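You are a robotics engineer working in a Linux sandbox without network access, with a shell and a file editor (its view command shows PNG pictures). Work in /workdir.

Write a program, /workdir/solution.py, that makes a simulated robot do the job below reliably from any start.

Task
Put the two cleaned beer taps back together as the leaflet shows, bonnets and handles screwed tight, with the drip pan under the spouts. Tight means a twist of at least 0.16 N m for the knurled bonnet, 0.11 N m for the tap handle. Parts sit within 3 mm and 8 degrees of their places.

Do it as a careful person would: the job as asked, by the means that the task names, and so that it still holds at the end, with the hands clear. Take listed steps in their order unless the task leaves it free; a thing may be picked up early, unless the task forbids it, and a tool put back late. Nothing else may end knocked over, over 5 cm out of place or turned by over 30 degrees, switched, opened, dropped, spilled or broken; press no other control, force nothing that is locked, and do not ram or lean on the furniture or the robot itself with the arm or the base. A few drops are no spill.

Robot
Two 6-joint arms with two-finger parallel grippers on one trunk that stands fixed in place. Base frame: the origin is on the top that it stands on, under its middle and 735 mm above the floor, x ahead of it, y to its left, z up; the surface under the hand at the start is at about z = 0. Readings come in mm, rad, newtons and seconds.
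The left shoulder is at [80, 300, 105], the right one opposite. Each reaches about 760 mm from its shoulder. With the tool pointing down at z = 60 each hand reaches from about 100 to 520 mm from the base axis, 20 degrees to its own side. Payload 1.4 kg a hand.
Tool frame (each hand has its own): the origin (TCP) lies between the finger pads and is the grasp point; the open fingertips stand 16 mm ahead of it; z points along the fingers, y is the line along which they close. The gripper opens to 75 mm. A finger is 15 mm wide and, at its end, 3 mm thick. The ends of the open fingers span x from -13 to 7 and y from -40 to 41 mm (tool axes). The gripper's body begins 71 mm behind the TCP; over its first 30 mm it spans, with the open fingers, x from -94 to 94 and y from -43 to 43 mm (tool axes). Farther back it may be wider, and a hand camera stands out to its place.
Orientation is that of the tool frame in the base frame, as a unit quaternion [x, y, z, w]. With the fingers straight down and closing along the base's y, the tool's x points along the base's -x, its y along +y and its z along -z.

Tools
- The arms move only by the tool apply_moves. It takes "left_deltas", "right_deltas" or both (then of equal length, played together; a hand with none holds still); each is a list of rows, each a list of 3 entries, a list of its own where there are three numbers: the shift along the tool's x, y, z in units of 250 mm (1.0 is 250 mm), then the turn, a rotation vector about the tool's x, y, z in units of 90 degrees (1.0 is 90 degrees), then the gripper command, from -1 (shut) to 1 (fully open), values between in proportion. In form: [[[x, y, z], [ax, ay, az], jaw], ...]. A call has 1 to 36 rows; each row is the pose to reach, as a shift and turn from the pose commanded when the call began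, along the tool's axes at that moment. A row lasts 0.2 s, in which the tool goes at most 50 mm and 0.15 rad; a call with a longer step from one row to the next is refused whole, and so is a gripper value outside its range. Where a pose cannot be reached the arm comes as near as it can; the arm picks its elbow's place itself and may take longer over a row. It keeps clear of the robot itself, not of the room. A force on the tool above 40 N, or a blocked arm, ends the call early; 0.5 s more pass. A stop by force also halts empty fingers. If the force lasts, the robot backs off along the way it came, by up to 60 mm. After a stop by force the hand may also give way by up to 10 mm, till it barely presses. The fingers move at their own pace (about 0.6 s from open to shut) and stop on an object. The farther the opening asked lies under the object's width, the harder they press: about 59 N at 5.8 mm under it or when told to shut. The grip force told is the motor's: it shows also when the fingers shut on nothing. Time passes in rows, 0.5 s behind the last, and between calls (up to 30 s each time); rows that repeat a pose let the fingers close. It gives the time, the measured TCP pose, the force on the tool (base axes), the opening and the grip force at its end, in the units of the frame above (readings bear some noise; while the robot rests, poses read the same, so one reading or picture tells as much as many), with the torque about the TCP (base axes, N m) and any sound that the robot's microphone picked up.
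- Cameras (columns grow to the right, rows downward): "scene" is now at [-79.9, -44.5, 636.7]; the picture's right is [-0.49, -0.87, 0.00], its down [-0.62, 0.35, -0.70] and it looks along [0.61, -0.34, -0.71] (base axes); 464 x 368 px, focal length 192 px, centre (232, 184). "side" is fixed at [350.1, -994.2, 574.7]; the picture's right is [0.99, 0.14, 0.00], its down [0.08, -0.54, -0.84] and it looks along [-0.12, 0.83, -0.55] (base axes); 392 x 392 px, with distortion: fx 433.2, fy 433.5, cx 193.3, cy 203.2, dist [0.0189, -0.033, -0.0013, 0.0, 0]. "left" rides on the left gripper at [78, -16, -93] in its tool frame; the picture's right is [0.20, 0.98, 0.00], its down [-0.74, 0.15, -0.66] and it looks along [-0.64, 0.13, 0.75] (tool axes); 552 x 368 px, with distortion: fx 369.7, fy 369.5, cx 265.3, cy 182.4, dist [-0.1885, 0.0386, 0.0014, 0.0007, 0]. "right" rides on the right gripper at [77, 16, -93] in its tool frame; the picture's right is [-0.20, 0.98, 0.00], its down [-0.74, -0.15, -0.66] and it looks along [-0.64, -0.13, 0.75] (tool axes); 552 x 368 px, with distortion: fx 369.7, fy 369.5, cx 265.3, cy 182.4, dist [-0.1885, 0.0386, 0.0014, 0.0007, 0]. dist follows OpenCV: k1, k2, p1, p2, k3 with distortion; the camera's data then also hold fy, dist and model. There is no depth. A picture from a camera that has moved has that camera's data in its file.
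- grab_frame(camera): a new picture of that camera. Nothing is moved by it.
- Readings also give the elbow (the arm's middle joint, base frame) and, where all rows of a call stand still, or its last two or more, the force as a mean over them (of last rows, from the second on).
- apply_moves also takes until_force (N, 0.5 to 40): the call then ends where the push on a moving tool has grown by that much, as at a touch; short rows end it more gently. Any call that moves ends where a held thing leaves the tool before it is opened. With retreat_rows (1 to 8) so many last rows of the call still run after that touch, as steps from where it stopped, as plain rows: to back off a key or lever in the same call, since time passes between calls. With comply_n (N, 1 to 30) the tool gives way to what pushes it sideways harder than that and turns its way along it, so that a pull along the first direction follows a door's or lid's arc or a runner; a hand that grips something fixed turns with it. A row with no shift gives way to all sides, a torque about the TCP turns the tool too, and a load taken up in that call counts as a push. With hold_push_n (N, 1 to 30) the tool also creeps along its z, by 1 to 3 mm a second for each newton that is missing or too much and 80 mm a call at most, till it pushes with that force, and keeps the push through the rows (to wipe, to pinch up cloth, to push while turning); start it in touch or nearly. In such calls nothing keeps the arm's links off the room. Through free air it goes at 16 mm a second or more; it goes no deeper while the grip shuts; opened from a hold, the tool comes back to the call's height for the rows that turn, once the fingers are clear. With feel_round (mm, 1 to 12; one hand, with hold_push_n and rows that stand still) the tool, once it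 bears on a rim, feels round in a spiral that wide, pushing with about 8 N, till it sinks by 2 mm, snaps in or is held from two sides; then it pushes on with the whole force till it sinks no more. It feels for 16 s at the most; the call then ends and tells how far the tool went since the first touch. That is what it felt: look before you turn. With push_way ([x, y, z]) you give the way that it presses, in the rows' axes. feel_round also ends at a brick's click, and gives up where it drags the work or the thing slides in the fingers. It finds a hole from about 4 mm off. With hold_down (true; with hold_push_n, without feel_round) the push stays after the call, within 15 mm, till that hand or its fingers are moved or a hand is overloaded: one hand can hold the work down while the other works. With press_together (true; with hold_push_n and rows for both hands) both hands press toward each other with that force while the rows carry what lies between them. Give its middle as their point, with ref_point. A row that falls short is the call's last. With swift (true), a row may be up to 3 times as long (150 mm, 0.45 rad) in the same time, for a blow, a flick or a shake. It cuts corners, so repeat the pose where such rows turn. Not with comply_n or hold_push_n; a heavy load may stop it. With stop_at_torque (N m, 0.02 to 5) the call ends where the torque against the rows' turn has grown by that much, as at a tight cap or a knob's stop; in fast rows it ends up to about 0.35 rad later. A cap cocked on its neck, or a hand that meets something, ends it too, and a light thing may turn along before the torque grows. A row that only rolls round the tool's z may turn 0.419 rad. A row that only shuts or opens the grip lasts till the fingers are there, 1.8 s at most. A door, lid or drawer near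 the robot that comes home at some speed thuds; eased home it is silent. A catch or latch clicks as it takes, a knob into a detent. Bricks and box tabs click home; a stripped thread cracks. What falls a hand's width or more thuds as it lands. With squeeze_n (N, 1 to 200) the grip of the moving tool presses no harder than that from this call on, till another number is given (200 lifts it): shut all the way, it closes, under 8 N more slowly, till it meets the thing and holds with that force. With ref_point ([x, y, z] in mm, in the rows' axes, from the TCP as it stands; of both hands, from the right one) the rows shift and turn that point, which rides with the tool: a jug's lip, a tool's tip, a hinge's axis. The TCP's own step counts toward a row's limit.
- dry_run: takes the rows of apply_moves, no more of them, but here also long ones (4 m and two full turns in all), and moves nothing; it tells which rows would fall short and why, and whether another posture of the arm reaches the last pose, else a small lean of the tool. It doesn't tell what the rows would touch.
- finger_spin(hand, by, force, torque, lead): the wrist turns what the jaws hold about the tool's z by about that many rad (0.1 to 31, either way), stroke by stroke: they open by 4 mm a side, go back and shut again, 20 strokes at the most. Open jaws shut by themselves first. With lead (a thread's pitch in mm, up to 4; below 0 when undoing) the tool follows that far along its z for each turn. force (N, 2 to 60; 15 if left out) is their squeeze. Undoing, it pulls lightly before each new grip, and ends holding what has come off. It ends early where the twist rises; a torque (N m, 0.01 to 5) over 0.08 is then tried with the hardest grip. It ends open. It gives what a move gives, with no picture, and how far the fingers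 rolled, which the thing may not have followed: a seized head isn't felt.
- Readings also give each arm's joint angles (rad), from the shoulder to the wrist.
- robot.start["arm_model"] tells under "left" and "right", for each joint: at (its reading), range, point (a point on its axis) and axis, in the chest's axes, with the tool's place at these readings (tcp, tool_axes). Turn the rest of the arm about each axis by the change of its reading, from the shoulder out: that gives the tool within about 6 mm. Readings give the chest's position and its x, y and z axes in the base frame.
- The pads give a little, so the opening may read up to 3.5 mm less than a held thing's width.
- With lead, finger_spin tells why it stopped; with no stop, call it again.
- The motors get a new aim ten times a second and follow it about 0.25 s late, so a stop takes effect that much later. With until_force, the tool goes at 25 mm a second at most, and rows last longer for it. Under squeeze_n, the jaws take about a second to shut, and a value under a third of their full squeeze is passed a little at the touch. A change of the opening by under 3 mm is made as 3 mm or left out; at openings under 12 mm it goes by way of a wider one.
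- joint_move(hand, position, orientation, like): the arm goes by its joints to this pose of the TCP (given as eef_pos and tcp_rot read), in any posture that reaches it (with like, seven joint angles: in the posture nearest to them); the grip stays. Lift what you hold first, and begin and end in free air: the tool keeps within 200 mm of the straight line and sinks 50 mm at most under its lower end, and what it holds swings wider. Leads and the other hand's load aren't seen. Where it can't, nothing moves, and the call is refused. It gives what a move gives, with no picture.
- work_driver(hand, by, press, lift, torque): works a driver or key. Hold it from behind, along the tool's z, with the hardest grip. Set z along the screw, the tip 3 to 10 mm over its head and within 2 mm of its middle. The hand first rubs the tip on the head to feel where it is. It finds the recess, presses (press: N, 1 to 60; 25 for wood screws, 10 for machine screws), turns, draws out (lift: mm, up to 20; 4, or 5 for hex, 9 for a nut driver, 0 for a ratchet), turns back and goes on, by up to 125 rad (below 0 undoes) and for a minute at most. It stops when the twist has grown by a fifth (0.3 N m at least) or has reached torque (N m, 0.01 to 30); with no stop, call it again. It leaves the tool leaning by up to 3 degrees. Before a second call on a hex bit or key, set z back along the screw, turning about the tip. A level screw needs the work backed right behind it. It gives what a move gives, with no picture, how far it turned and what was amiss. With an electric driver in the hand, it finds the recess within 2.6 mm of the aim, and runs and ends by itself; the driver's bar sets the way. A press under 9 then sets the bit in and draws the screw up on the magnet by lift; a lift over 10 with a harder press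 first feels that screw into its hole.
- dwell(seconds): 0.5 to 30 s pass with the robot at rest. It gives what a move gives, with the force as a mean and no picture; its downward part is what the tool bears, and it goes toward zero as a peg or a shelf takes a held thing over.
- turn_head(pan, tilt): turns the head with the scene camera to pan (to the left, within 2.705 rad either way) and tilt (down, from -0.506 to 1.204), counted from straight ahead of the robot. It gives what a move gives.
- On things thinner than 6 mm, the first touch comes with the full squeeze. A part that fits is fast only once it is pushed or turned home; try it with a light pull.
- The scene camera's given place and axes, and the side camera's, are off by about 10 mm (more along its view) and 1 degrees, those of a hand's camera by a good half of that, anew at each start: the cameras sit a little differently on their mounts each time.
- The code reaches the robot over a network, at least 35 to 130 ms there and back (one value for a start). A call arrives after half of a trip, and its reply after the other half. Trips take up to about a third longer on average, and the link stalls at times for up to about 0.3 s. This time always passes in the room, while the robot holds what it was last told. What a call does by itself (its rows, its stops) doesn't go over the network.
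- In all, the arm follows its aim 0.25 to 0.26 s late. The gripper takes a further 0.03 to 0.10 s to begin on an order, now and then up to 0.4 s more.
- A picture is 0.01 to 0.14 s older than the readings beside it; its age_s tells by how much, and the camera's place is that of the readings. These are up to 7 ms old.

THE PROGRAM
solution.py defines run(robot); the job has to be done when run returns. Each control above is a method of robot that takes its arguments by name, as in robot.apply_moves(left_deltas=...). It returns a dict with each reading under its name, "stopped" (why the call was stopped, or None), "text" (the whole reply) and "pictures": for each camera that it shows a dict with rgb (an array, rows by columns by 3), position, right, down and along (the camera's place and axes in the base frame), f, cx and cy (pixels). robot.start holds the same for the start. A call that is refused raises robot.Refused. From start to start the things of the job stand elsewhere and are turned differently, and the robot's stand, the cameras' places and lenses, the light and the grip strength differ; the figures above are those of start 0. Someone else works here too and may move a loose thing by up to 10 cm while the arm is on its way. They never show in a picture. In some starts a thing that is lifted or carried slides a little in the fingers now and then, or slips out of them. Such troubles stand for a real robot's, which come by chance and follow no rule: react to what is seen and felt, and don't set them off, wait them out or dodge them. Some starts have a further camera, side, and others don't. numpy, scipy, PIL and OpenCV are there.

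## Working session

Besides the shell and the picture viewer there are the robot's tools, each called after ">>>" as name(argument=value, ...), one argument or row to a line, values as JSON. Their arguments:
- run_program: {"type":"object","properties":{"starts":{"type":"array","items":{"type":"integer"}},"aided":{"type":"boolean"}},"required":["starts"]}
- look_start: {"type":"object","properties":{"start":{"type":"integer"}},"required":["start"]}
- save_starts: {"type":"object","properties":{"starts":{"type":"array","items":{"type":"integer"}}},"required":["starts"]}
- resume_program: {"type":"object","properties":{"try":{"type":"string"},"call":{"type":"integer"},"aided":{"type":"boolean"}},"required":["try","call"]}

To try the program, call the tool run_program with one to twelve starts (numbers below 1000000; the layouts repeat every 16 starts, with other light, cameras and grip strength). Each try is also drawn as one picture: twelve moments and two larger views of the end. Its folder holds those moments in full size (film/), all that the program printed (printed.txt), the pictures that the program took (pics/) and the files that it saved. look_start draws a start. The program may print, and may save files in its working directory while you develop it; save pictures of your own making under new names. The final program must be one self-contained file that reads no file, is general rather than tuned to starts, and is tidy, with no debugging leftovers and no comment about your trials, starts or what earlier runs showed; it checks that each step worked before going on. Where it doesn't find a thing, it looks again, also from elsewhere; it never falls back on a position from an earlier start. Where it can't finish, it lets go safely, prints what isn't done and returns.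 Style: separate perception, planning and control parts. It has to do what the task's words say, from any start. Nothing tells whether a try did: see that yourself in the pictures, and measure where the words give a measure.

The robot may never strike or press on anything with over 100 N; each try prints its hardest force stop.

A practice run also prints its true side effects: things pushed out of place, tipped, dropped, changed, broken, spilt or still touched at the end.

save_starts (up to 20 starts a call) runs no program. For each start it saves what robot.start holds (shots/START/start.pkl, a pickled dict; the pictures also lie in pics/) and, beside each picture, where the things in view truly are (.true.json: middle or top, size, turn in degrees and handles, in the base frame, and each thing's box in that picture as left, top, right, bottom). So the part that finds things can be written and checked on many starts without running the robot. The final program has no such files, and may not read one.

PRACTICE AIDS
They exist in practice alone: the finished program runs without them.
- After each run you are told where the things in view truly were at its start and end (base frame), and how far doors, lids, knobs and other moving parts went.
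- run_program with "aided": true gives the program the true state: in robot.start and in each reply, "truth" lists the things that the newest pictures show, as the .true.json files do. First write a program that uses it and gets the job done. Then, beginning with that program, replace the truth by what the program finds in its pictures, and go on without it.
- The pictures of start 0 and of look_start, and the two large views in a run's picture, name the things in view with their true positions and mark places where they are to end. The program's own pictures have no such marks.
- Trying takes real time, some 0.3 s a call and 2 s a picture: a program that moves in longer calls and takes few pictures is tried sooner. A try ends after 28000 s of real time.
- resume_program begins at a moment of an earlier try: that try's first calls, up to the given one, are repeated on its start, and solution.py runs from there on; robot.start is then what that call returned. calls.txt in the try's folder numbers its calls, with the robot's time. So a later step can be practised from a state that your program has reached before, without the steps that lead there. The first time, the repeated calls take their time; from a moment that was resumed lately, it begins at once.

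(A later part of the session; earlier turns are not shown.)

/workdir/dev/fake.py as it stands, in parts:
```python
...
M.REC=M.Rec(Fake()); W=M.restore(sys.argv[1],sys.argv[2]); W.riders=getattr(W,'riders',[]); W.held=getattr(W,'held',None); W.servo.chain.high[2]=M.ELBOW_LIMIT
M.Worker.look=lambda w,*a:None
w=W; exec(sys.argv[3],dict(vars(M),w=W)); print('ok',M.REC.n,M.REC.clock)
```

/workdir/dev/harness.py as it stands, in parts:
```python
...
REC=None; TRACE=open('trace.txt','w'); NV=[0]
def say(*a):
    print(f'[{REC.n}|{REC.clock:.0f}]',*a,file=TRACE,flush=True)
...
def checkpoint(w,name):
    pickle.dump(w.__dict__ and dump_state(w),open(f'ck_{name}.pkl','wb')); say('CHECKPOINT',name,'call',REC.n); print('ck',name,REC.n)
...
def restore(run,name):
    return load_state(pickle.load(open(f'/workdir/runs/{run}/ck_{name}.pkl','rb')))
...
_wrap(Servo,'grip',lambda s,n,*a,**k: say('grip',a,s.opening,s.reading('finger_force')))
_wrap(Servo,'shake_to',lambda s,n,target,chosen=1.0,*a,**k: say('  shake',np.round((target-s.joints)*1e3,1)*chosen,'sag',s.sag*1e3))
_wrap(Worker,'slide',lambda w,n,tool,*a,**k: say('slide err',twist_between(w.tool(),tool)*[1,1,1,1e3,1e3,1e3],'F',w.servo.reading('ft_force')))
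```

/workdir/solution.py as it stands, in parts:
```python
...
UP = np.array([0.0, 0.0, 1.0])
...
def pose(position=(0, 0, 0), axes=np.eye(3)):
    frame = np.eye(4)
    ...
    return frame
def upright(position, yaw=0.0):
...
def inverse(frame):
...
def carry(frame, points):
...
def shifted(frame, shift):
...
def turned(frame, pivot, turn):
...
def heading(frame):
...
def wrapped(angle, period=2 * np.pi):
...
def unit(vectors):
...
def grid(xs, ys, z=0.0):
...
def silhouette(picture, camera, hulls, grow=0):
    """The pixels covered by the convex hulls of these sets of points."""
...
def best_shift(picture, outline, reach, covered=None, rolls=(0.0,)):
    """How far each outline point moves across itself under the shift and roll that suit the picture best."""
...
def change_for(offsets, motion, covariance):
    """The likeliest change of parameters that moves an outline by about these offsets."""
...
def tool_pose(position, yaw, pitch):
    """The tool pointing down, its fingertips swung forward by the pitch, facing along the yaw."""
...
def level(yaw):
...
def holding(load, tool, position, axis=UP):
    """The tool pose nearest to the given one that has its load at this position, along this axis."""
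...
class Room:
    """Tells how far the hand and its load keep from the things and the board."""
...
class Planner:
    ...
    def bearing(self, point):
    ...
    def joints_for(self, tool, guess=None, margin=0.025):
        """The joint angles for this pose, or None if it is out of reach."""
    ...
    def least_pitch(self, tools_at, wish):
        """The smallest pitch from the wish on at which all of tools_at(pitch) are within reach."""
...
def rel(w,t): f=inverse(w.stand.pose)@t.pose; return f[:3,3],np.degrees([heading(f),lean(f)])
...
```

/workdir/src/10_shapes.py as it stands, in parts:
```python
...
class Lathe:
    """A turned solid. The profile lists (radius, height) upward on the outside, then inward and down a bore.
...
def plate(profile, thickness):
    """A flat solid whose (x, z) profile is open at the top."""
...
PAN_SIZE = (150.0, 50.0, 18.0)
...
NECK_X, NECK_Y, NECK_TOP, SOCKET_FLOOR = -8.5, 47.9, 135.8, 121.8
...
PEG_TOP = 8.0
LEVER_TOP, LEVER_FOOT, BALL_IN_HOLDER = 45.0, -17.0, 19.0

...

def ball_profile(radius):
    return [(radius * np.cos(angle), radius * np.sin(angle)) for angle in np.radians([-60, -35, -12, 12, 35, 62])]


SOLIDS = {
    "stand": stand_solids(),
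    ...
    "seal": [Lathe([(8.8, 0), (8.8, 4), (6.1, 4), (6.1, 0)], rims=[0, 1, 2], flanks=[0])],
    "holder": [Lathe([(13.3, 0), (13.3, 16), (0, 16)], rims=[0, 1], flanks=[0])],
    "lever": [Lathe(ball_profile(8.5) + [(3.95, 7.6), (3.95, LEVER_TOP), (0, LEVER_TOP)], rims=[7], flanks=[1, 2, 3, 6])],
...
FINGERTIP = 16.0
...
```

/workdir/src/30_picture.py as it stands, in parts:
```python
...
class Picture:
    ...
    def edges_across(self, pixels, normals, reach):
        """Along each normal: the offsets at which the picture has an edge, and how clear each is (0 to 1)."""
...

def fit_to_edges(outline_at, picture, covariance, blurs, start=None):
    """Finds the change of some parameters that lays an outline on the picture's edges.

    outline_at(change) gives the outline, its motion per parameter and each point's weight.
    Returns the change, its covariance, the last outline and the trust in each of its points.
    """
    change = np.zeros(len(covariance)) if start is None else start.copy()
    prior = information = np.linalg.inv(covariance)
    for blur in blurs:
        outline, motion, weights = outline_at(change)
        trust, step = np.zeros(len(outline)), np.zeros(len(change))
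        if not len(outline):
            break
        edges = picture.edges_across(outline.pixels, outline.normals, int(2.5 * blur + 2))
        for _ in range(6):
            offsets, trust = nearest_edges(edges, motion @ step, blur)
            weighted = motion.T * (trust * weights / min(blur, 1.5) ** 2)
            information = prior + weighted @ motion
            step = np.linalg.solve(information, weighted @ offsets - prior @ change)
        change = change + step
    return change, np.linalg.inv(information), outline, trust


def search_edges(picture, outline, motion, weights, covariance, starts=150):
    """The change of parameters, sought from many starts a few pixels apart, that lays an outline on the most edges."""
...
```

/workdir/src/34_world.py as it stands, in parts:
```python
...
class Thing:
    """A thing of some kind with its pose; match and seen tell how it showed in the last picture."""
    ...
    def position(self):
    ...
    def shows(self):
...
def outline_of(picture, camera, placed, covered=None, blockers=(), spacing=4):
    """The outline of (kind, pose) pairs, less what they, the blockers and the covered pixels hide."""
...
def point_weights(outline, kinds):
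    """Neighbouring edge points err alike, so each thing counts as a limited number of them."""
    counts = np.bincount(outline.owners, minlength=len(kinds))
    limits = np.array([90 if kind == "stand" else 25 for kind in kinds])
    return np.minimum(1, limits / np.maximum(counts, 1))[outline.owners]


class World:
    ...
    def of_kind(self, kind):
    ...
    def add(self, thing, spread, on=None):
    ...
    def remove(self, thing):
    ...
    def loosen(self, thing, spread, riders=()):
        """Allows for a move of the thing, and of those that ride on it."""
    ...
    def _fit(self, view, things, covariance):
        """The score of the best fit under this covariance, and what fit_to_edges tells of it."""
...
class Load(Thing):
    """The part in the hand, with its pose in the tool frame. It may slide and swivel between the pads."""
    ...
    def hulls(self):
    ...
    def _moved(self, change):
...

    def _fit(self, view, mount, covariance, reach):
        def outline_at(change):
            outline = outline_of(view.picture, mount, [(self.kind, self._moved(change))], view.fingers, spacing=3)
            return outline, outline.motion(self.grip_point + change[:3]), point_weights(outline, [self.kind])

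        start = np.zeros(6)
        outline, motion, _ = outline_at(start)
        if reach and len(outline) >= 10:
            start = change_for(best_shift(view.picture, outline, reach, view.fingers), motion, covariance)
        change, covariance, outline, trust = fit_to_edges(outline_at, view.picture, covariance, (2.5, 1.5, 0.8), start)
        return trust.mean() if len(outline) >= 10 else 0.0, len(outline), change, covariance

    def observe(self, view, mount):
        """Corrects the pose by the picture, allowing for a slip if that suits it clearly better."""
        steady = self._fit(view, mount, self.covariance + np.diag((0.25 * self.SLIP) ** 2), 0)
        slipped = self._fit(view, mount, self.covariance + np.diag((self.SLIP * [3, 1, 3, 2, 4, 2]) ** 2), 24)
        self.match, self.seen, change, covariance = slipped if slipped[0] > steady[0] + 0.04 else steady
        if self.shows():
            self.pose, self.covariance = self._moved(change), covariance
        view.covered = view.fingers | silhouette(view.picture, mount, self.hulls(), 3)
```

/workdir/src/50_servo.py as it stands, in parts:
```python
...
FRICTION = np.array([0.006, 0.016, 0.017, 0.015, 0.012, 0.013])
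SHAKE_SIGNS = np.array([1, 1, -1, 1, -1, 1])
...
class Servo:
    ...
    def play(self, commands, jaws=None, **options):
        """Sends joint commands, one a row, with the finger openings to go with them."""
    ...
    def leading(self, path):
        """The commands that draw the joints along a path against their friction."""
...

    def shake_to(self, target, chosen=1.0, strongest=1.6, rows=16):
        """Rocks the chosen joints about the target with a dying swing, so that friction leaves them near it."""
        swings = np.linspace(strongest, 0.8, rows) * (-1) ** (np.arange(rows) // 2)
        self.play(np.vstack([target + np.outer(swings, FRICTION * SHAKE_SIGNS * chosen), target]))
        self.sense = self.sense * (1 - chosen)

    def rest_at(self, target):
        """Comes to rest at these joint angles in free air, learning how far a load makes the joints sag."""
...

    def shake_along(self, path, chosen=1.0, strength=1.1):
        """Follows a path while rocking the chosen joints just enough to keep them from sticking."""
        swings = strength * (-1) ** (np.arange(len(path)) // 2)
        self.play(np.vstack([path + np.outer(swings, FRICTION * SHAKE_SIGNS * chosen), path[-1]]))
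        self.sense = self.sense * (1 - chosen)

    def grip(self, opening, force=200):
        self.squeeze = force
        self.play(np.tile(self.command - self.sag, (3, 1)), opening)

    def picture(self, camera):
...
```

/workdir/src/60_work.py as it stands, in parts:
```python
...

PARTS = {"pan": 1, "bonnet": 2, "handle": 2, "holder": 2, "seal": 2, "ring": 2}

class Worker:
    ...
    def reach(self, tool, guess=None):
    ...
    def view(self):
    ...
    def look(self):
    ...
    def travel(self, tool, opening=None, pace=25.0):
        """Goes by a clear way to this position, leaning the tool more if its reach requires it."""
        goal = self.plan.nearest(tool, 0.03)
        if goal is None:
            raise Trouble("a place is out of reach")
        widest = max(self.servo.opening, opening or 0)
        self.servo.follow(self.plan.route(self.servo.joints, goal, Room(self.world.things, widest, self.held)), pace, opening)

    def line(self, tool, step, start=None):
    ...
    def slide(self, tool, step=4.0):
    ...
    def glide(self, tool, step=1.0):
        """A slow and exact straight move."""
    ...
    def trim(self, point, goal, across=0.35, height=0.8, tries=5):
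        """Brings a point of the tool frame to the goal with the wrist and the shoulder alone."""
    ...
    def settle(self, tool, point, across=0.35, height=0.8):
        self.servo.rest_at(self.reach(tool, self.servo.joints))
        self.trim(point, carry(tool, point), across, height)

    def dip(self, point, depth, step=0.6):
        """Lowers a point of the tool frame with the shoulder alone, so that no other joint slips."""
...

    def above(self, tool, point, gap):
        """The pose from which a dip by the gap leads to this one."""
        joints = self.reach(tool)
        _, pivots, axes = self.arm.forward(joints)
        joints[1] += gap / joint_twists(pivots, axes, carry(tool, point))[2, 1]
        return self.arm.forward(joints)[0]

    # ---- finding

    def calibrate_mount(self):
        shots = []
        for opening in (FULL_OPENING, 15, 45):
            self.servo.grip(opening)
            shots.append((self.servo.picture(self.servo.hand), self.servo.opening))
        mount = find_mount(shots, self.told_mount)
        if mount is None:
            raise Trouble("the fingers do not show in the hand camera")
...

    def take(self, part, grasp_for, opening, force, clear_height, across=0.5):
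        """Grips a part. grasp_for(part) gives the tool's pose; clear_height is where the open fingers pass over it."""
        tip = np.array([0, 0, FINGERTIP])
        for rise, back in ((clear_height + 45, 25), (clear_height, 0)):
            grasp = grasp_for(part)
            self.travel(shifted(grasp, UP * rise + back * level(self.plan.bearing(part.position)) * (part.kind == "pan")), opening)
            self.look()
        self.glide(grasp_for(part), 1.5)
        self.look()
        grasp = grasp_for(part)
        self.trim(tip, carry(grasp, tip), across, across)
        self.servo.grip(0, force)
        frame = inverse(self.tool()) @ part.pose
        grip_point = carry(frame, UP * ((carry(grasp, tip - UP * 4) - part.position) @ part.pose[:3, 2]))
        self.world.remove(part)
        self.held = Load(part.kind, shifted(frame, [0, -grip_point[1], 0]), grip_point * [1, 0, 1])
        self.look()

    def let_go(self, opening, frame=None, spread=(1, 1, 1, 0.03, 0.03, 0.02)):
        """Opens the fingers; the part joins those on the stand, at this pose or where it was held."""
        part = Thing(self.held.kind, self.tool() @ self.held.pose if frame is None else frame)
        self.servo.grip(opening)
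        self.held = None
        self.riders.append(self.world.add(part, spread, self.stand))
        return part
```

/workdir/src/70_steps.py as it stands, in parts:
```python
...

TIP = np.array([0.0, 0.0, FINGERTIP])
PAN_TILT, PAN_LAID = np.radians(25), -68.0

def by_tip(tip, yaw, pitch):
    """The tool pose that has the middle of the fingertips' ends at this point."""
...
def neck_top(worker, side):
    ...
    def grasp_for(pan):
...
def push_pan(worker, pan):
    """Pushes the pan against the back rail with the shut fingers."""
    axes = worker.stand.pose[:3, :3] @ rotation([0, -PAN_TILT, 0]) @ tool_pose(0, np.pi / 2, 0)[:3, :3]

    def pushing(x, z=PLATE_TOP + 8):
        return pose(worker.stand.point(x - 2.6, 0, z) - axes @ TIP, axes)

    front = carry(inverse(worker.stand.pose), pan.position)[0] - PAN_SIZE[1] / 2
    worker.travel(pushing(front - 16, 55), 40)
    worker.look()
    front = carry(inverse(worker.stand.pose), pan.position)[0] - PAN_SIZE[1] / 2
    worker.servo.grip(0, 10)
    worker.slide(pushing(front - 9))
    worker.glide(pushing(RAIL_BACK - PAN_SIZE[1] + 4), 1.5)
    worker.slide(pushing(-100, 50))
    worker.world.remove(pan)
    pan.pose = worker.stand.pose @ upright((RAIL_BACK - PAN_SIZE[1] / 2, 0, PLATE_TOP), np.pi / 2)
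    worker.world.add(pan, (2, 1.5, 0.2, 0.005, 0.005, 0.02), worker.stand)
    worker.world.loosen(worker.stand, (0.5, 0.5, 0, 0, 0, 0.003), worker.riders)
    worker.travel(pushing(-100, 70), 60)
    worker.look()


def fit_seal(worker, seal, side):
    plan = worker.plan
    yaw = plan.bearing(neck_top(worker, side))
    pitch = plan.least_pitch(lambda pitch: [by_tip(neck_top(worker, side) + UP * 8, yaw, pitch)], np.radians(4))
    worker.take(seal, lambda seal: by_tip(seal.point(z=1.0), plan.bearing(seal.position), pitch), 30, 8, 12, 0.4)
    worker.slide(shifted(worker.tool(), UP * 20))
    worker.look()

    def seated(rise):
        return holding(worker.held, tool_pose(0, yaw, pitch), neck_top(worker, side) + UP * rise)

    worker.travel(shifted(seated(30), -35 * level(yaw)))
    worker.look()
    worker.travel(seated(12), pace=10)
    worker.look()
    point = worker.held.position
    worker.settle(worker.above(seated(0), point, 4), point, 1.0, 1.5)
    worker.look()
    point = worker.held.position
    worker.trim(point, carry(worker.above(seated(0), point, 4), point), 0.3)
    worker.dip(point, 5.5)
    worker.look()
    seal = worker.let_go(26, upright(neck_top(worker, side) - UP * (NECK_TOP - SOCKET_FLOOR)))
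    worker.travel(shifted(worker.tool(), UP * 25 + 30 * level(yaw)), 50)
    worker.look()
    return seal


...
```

```bash
cd /workdir && python - <<'EOF'
p='src/10_shapes.py'; s=open(p).read()
s=s.replace("LEVER_TOP, LEVER_FOOT, BALL_IN_HOLDER = 45.0, -17.0, 19.0","LEVER_TOP, LEVER_FOOT, BALL_IN_HOLDER, BALL_IN_TAP = 44.2, -18.0, 19.8, 131.7\nBONNET_HEIGHT, BONNET_CEILING = 20.0, 16.0")
a=s.index("def ball_profile"); b=s.index("SOLIDS = {")
s=s[:a]+'''BALL = [(8.3 * np.cos(angle), 8.3 * np.sin(angle)) for angle in np.radians([-60, -45, -30, -15, 0, 15, 33.5])]
LEVER = Lathe(BALL + [(4, 4.6), (4, 32.6), (4, LEVER_TOP - 1.15), (2.85, LEVER_TOP), (0, LEVER_TOP)], rims=[6, 8, 10], flanks=[0, 1, 2, 3, 4, 5, 7, 8])
TONGUE = plate([(-5.6, -6), (-5.6, LEVER_FOOT + 2.8), (-3.8, LEVER_FOOT), (3.8, LEVER_FOOT), (5.6, LEVER_FOOT + 2.8), (5.6, -6)], 4.7)

'''+s[b:]
a=s.index('    "holder":'); b=s.index('    "ring":')
s=s[:a]+'''    "holder": [Lathe([(13.3, 0), (13.3, 16), (6.5, 16), (6.5, 0)], rims=[0, 1], flanks=[0])],
    "lever": [LEVER],
    "tongue": [TONGUE],
    "keyed lever": [LEVER, TONGUE],
'''+s[b:]
open(p,'w').write(s)

p='src/30_picture.py'; s=open(p).read()
s=s.replace('''def fit_to_edges(''','''def clarity_near(picture, outline, shifts):
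    """The mean edge clarity under the outline, for each shift of it in pixels."""
    offsets, clarity = picture.edges_across(outline.pixels, outline.normals, 5)
    expected = (np.array(shifts, float) @ outline.normals.T)[..., None]
    return np.minimum((clarity * np.exp(-0.5 * ((offsets - expected) / 0.7) ** 2)).sum(2), 1).mean(1)


def fit_to_edges(''')
open(p,'w').write(s)

p='src/34_world.py'; s=open(p).read()
s=s.replace("""[90 if kind == "stand" else 25 for kind in kinds]""","""[{"stand": 90, "pan": 50}.get(kind, 25) for kind in kinds]""")
a=s.index("    def _fit(self, view, mount, covariance, reach):")
s=s[:a]+'''    def _fit(self, view, mount, covariance, reach):
        def outline_at(change):
            outline = outline_of(view.picture, mount, [(self.kind, self._moved(change))], view.fingers, spacing=3)
            return outline, outline.motion(self.grip_point + change[:3]), point_weights(outline, [self.kind])

        start = np.zeros(6)
        outline, motion, weights = outline_at(start)
        if reach > 10 and len(outline) >= 10:
            start = change_for(best_shift(view.picture, outline, reach, view.fingers), motion, covariance)
            outline, motion, weights = outline_at(start)
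        if reach and len(outline) >= 10:
            start += search_edges(view.picture, outline, motion, weights, covariance)
        change, covariance, outline, trust = fit_to_edges(outline_at, view.picture, covariance, (1.5, 0.8), start)
        if len(outline) < 10:
            return 0.0, 0.0, len(outline), change, covariance
        return clarity_near(view.picture, outline_at(change)[0], [(0, 0)])[0], trust.mean(), len(outline), change, covariance

    def observe(self, view, mount):
        """Corrects the pose by the picture, allowing for a slip if that suits it clearly better."""
        steady = self._fit(view, mount, self.covariance + np.diag((0.2 * self.SLIP) ** 2), 0)
        loose = self.covariance + np.diag((self.SLIP * [3, 1, 3, 2, 4, 2]) ** 2)
        slipped = max((self._fit(view, mount, loose, reach) for reach in (10, 30)), key=lambda fit: fit[0])
        _, self.match, self.seen, change, covariance = slipped if slipped[0] > steady[0] + 0.05 else steady
        if self.shows():
            self.pose, self.covariance = self._moved(change), covariance
        view.covered = view.fingers | silhouette(view.picture, mount, self.hulls(), 3)


def tongue_scores(view, mount, lever, yaws):
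    """How well the picture shows the tongue of the held lever at each of these turns about its stem."""
    shifts = grid(np.arange(-1.5, 1.6, 0.5), np.arange(-1.5, 1.6, 0.5))[:, :2]
    outlines = [outline_of(view.picture, mount, [("tongue", lever.pose @ upright(0, yaw))], view.fingers, [("lever", lever.pose)], 2) for yaw in yaws]
    return np.array([clarity_near(view.picture, outline, shifts).max() if len(outline) else 0.0 for outline in outlines])


'''
open(p,'w').write(s)

p='src/50_servo.py'; s=open(p).read()
a=s.index("    def shake_to("); b=s.index("    def shake_along(")
s=s[:a]+'''    def shake_to(self, target, chosen=1.0, strongest=1.6, rows=12):
        """Rocks the chosen joints about the target with a dying swing, so that friction leaves them near it.

        What they still lack is taken for sag and made up for from then on, so the hand has to be in free air.
        """
        swings = np.linspace(strongest, 0.8, rows) * (-1) ** (np.arange(rows) // 2)
        self.play(np.vstack([target + np.outer(swings, FRICTION * SHAKE_SIGNS * chosen), target]))
        self.sense = self.sense * (1 - chosen)
        error = (target - self.joints) * chosen
        self.sag = np.clip(self.sag + error - np.clip(error, -0.002, 0.002), -0.03, 0.03)
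        return np.abs(error).max()

'''+s[b:]
s=s.replace("self.play(np.tile(self.command - self.sag, (3, 1)), opening)","self.play(np.tile(self.command - self.sag, (2, 1)), opening)")
open(p,'w').write(s)

p='src/60_work.py'; s=open(p).read()
s=s.replace("""        widest = max(self.servo.opening, opening or 0)
""","""        widest = max(self.servo.opening, opening or 0)
        self.servo.sag *= np.abs(goal - self.servo.joints).max() < 0.3
""")
s=s.replace("""        self.servo.rest_at(self.reach(tool, self.servo.joints))
""","""        target = self.reach(tool, self.servo.joints)
        if self.servo.shake_to(target) > 0.007:
            self.servo.shake_to(target)
""")
s=s.replace("""    # ---- finding
""",'''    def line_up(self, place, spot, gaps, across):
        """Brings a spot of the load to rest the last of these gaps above its place, on the arc of a dip.

        place() gives the tool's pose with the load at its place, by what is known at that moment.
        """
        def aim(gap):
            point = self.held.point(z=spot)
            return point, self.above(place(), point, gap)

        point, tool = aim(gaps[0])
        self.settle(tool, point, 1.0, 1.5)
        for gap in gaps:
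            point, tool = aim(gap)
            drop = (carry(self.tool(), point) - carry(tool, point))[2]
            if drop > 1.5:
                self.dip(point, drop)
            for _ in range(3 if gap == gaps[-1] else 0):
                self.look()
                point, tool = aim(gap)
                tool = self.above(place(), point, gap - np.clip((carry(tool, point) - carry(self.tool(), point))[2], -1.5, 1.5))
                if np.linalg.norm((carry(tool, point) - carry(self.tool(), point))[:2]) < 1.25 * across:
                    break
                self.trim(point, carry(tool, point), across, 1.2)

    def lower(self, spot, height, step=0.6):
        """Dips a spot of the load to this height, and tells by how much it stays above it."""
        point = self.held.point(z=spot)
        self.dip(point, carry(self.tool(), point)[2] - height, step)
        return carry(self.tool(), point)[2] - height

    def swing(self, start, pivot, angle, sink=0.0, step=0.11, **options):
        """Turns the tool from the start pose about the vertical through the pivot."""
        path = [self.servo.joints]
        for share in np.linspace(0, 1, 2 + int(abs(angle) / step)):
            path.append(self.reach(shifted(turned(start, pivot, UP * angle * share), -UP * sink * share), path[-1]))
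        self.servo.play(self.servo.leading(path[1:]), **options)

    # ---- finding
''')
a=s.index("    def take("); b=s.index("    def let_go(")
s=s[:a]+'''    def take(self, part, grasp_for, opening, force, clear_height, across=0.5):
        """Grips a part. grasp_for(part) gives the tool's pose; clear_height is where the open fingers pass over it."""
        for rise in (clear_height + 45, clear_height):
            grasp = grasp_for(part)
            self.travel(shifted(grasp, UP * rise - 25 * unit(grasp[:3, 0] * [1, 1, 0]) * (part.kind == "pan" and rise > clear_height)), opening)
            self.look()
        self.glide(grasp_for(part), 2.0)
        self.look()
        grasp = grasp_for(part)
        self.trim(TIP, carry(grasp, TIP), across, max(across, 0.7))
        self.servo.grip(0, force)
        frame = inverse(self.tool()) @ part.pose
        grip_point = carry(frame, UP * ((carry(grasp, TIP - UP * 4) - part.position) @ part.pose[:3, 2]))
        self.world.remove(part)
        self.held = Load(part.kind, shifted(frame, [0, -grip_point[1], 0]), grip_point * [1, 0, 1])
        self.look()

'''+s[b:]
s=s.replace('PARTS = {','TIP = np.array([0.0, 0.0, FINGERTIP])\nPARTS = {')
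open(p,'w').write(s)

p='src/70_steps.py'; s=open(p).read()
s=s.replace("TIP = np.array([0.0, 0.0, FINGERTIP])\n","")
s=s.replace("RAIL_BACK - PAN_SIZE[1] + 4","RAIL_BACK - PAN_SIZE[1] + 3")
a=s.index("def fit_seal")
s=s[:a]+'''def come_over(worker, place, rise):
    """Carries the load to just above its place, with a look on the way."""
    worker.travel(shifted(place(), UP * (rise + 15) - 35 * level(worker.plan.bearing(place()[:3, 3]))))
    worker.look()
    worker.travel(shifted(place(), UP * rise), pace=10)
    worker.look()


def step_back(worker, rise, opening):
    tool = worker.tool()
    worker.slide(shifted(tool, UP * 8))
    worker.travel(shifted(tool, UP * rise + 15 * level(worker.plan.bearing(tool[:3, 3]))), opening)
    worker.look()


def fit_seal(worker, seal, side):
    plan = worker.plan
    yaw = plan.bearing(neck_top(worker, side))
    pitch = plan.least_pitch(lambda pitch: [by_tip(neck_top(worker, side) + UP * 10, yaw, pitch)], np.radians(4))
    worker.take(seal, lambda seal: by_tip(seal.point(z=1.0), plan.bearing(seal.position), pitch), 30, 8, 12, 0.4)
    worker.slide(shifted(worker.tool(), UP * 20))
    worker.look()

    def place():
        return holding(worker.held, tool_pose(0, yaw, pitch), neck_top(worker, side))

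    come_over(worker, place, 12)
    worker.line_up(place, 0, (6, 3), 0.35)
    worker.lower(0, NECK_TOP - 1.5)
    seal = worker.let_go(26, upright(neck_top(worker, side) - UP * (NECK_TOP - SOCKET_FLOOR)))
    step_back(worker, 25, 50)
    return seal


def fit_lever(worker, holder, side):
    plan, world = worker.plan, worker.world
    slot = heading(worker.stand.pose)
    pitch = plan.least_pitch(lambda pitch: [by_tip(neck_top(worker, side) + UP * 40, slot + turn, pitch) for turn in (-0.5, 0, 0.5)], np.radians(8))
    yaw = slot
    for _ in range(3):
        lever = world.add(Thing("lever", upright(holder.point(z=BALL_IN_HOLDER))), (0.4, 0.4, 0.3, 0.03, 0.03, 1e-3), holder)
        worker.take(lever, lambda lever: by_tip(lever.point(z=10), yaw, pitch), 30, 20, 42, 0.5)
        yaws, scores = np.radians(np.arange(-90, 90, 3)), 0
        for rise in (17, 8, 8):
            worker.slide(shifted(worker.tool(), UP * rise))
            scores = scores + tongue_scores(worker.look(), worker.arm.mount, worker.held, yaws)
        worker.held.kind, worker.held.pose = "keyed lever", worker.held.pose @ upright(0, yaws[scores.argmax()])
        turn = wrapped(heading(worker.tool() @ worker.held.pose) - yaw, np.pi)
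        say("tongue", np.degrees(turn), np.round(scores[::3] / 3, 2).tolist())
        if abs(turn) < 0.45:
            break
        worker.line_up(lambda: holding(worker.held, tool_pose(0, yaw, pitch), holder.point(z=28)), LEVER_FOOT, (12, 9), 0.7)
        worker.lower(0, BALL_IN_HOLDER - 0.5)
        worker.servo.grip(30)
        worker.held = None
        lever = world.add(Thing("lever", upright(holder.point(z=BALL_IN_HOLDER))), (0.4, 0.4, 0.3, 0.03, 0.03, 1e-3), holder)
        worker.slide(shifted(worker.tool(), UP * 45))
        world.remove(lever)
        room = Room(world.things, 30)
        options = [option for option in yaw + turn + np.pi * np.arange(-1, 2) if plan.joints_for(by_tip(lever.point(z=10), option, pitch), margin=0.1) is not None]
        yaw = max(options, key=lambda option: min(room.gap(by_tip(lever.point(z=rise), option, pitch)) for rise in (30, 55)) - abs(wrapped(option - plan.bearing(lever.position))))

    def place():
        tool = holding(worker.held, tool_pose(0, slot, pitch), neck_top(worker, side) - UP * (NECK_TOP - SOCKET_FLOOR + LEVER_FOOT))
        frame = tool @ worker.held.pose
        return turned(tool, frame[:3, 3], UP * wrapped(heading(worker.stand.pose) - heading(frame), np.pi))

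    come_over(worker, place, 26)
    worker.line_up(place, LEVER_FOOT, (20, 6), 0.3)
    short = worker.lower(LEVER_FOOT, SOCKET_FLOOR - 5)
    say("lever short", short)
    short = worker.lower(0, BALL_IN_TAP - 1.5)
    say("lever short", short)
    worker.look()
    worker.held.kind = "lever"
    lever = worker.let_go(30, upright(neck_top(worker, side) - UP * (NECK_TOP - BALL_IN_TAP)), (0.3, 0.3, 1.5, 0.06, 0.06, 1e-3))
    worker.look()
    step_back(worker, 50, 50)
    return lever


def fit_ring(worker, ring, lever):
    plan = worker.plan
    yaw = plan.bearing(lever.position)
    pitch = plan.least_pitch(lambda pitch: [by_tip(lever.point(z=LEVER_TOP + 12), yaw, pitch)], np.radians(8))
    worker.take(ring, lambda ring: by_tip(ring.point(z=0.5), plan.bearing(ring.position), pitch), 30, 12, 14, 0.4)
    worker.slide(shifted(worker.tool(), UP * 20))
    worker.look()

    def place():
        return holding(worker.held, tool_pose(0, yaw, pitch), lever.point(z=LEVER_TOP - 1.5))

    come_over(worker, place, 13)
    worker.line_up(place, 0, (8, 4), 0.4)
    say("ring short", worker.lower(0, lever.point(z=LEVER_TOP - 9)[2]))
    worker.look()
    ring = worker.let_go(30, lever.pose @ upright(UP * 4.6), (0.5, 0.5, 2, 0.05, 0.05, 1e-3))
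    worker.world.loosen(lever, (0, 0, 0, 0.03, 0.03, 0))
    worker.look()
    step_back(worker, 20, 50)
    return ring


def put_bonnet(worker, bonnet, lever, side):
    plan = worker.plan
    yaw = plan.bearing(lever.position)
    pitch = plan.least_pitch(lambda pitch: [by_tip(lever.point(z=LEVER_TOP + 12), yaw, pitch)], np.radians(8))
    worker.take(bonnet, lambda bonnet: by_tip(bonnet.point(z=4), plan.bearing(bonnet.position), pitch), 55, 20, 24, 0.6)
    worker.slide(shifted(worker.tool(), UP * 20))
    worker.look()

    def on_stem():
        return holding(worker.held, tool_pose(0, yaw, pitch), lever.point(z=LEVER_TOP) - UP * (BONNET_CEILING + 1))

    def on_neck():
        return holding(worker.held, tool_pose(0, yaw, pitch), neck_top(worker, side))

    come_over(worker, on_stem, 26)
    worker.line_up(on_stem, BONNET_CEILING, (22, 6), 0.6)
    say("bonnet short", worker.lower(BONNET_CEILING, lever.point(z=LEVER_TOP - 8)[2]))
    worker.world.loosen(lever, (0, 0, 0, 0.04, 0.04, 0))
    worker.look()
    worker.glide(shifted(on_neck(), UP * 9), 1.2)
    worker.line_up(on_neck, 0, (8, 4), 0.4)
    say("bonnet short", worker.lower(0, NECK_TOP - 6))
    worker.look()


'''
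open(p,'w').write(s)
p='dev/harness.py'; s=open(p).read()
s=s.replace("say('  shake',np.round((target-s.joints)*1e3,1)*chosen,'sag',s.sag*1e3)","say('  shake',np.round((target-s.joints)*1e3,1)*chosen,'sag',s.sag*1e3)")
s+='''def rel(w,t): f=inverse(w.stand.pose)@t.pose; return t.kind,f[:3,3],np.degrees([heading(f),f[0,2],f[1,2]]),round(t.match,2)
def by_y(w,kind,high=False): return sorted([t for t in w.world.of_kind(kind) if (t.position[2]>100)==high],key=lambda t:t.position[1])
def tru(*names):
    return [(t['name'].split()[-1],t['centre'],t['yaw'],t['tilt'],t['foot_top_z']) for t in REC.truth or [] if t['name'].split()[-1] in names and (t['centre'][2]>100 or 'pan' in t['name'])]
'''
open(p,'w').write(s)
EOF
cat > dev/e4.py <<'EOF'
def main(robot):
    w=restore('014_start2','seal1')
    for side,holder in zip((-1,1),by_y(w,'holder')):
        say(*rel(w,fit_lever(w,holder,side)),tru('lever')); checkpoint(w,f'lever{side}')
    for lever,ring in zip(by_y(w,'lever',True),by_y(w,'ring')):
        say(*rel(w,fit_ring(w,ring,lever)),*rel(w,lever),tru('lever','ring'))
    checkpoint(w,'rings')
    put_bonnet(w,by_y(w,'bonnet')[0],by_y(w,'lever',True)[0],-1); say(tru('lever','ring','bonnet')); checkpoint(w,'bonnet')
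EOF
sed -i 's/^M.Worker.look=lambda w,\*a:None/M.Worker.look=lambda w,*a:None; M.tongue_scores=lambda v,m,l,y:np.cos(2*(y-TY.pop(0))); TY=[1.57]*3+[0]*99/' dev/fake.py
python dev/build.py solution.py dev/harness.py dev/e4.py; time python dev/fake.py 014_start2 seal1 "M=sys.modules['solution']; M.restore=lambda *a:w; main(None)" 2>&1 | tail; grep -v "shake\|trim" tmp/fake/trace.txt | cut -c1-150 | tail -40
```

```text
ck lever-1 63
ck lever1 96
ck rings 146
ck bonnet 198
ok 198 512.7999999999992
[76|196] dip 13.890053465599095 at [ -9.8  48.2 132.2] F [0. 0. 0.]
[92|239] dip 5.863217395084874 at [-11.1  45.8 117.5] F [0. 0. 0.]
[92|239] lever short 0.8405719529603601
[93|241] dip 5.224656249181152 at [-12.6  44.  130.6] F [0. 0. 0.]
[93|241] lever short 0.5593168965420432
[94|242] grip (30,) 30.0 0
[95|243] slide err [ 2.5  0.5  3.4  1.8 -9.   0. ] F [0. 0. 0.]
[96|245] lever [ -8.5  47.9 131.7] [ 0.7 -0.1  0. ] 0.0 []
[96|245] CHECKPOINT lever1 call 96
[99|253] glide err [-2.7  1.6 -8.4 12.  13.8  0.2] F [0. 0. 0.]
[105|268] grip (0, 12) 17.0 0
[106|269] slide err [ 0.5 -0.1  0.9 -2.7 -3.1 -0. ] F [0. 0. 0.]
[111|282] dip 3.8828316826207185 at [ -9.2 -47.9 174.5] F [0. 0. 0.]
[112|285] dip 7.616886343796011 at [ -6.5 -48.1 162.6] F [0. 0. 0.]
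[112|285] ring short -4.301935495788456
[113|286] grip (30,) 30.0 0
[114|287] slide err [0.  0.  0.9 0.3 8.6 0. ] F [0. 0. 0.]
[115|288] ring [ -8.5 -47.9 136.3] [ 0.7 -0.1  0. ] 0.0 lever [ -8.5 -47.9 131.7] [ 0.7 -0.1  0. ] 0.0 []
[118|296] glide err [ -2.4  -1.8  -9.3 -14.1  11.6   1.4] F [0. 0. 0.]
[120|300] grip (0, 12) 17.0 0
[121|301] slide err [ 0.1 -0.3  0.4  0.1 -0.   0. ] F [0. 0. 0.]
[127|316] dip 4.671961687201531 at [ -8.4  47.7 170.8] F [0. 0. 0.]
[143|360] dip 6.295286147827824 at [-10.2  47.4 167.7] F [0. 0. 0.]
[143|360] ring short 0.8272252328098659
[144|361] grip (30,) 30.0 0
[145|362] slide err [ 2.2  0.5  3.3  2.3 -9.   0. ] F [0. 0. 0.]
[146|363] ring [ -8.5  47.9 136.3] [ 0.7 -0.1  0. ] 0.0 lever [ -8.5  47.9 131.7] [ 0.7 -0.1  0. ] 0.0 []
[146|363] CHECKPOINT rings call 146
[149|372] glide err [-2.5  1.6 -9.6 10.6 14.9  0.2] F [0. 0. 0.]
[151|376] grip (0, 20) 17.0 0
[152|377] slide err [-0.   0.2  0.4 -0.  -0.1 -0. ] F [0. 0. 0.]
[162|409] dip 15.965908312792237 at [-13.9 -46.1 181.5] F [0. 0. 0.]
[178|452] dip 7.523974455215523 at [-10.4 -46.3 168.7] F [0. 0. 0.]
[178|452] bonnet short 0.7705112777901206
[179|460] glide err [ 3.2 -1.6  2.8  9.7  2.5 -6.5] F [0. 0. 0.]
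[182|468] dip 4.088729327039715 at [ -8.6 -46.4 135.5] F [0. 0. 0.]
[198|513] dip 9.584061054017752 at [ -7.8 -46.9 130.7] F [0. 0. 0.]
[198|513] bonnet short 1.0389016682240424
[198|513] []
[198|513] CHECKPOINT bonnet call 198
real	0m20.112s
user	0m21.017s
sys	0m0.056s
```

```bash
cd /workdir && ls && wc -l src/*.py dev/*.py
```

```text
dev
pics
runs
shots
solution.py
src
start0
tmp
   104 src/00_head.py
   172 src/10_shapes.py
   118 src/20_arm.py
   166 src/30_picture.py
    84 src/32_fingers.py
   248 src/34_world.py
   176 src/36_search.py
   137 src/40_plan.py
   101 src/50_servo.py
   206 src/60_work.py
   196 src/70_steps.py
     9 dev/S.py
    23 dev/an1.py
    15 dev/an2.py
    15 dev/an3.py
     6 dev/build.py
    16 dev/e1.py
    10 dev/e2.py
    11 dev/e3.py
     8 dev/e4.py
    38 dev/exp1.py
    23 dev/f1.py
    32 dev/f2.py
    11 dev/f3.py
    17 dev/fake.py
    11 dev/g1.py
    38 dev/g2.py
    10 dev/g3.py
    21 dev/g4.py
    36 dev/g5.py
    77 dev/harness.py
    24 dev/kin.py
    23 dev/lib0.py
    14 dev/mont.py
    11 dev/rec.py
    37 dev/replay.py
    18 dev/shape.py
    21 dev/sv.py
     7 dev/t1.py
     7 dev/t2.py
    20 dev/t3.py
     9 dev/t4.py
     7 dev/tr.py
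   161 dev/v0.py
    17 dev/view.py
  2511 total
```

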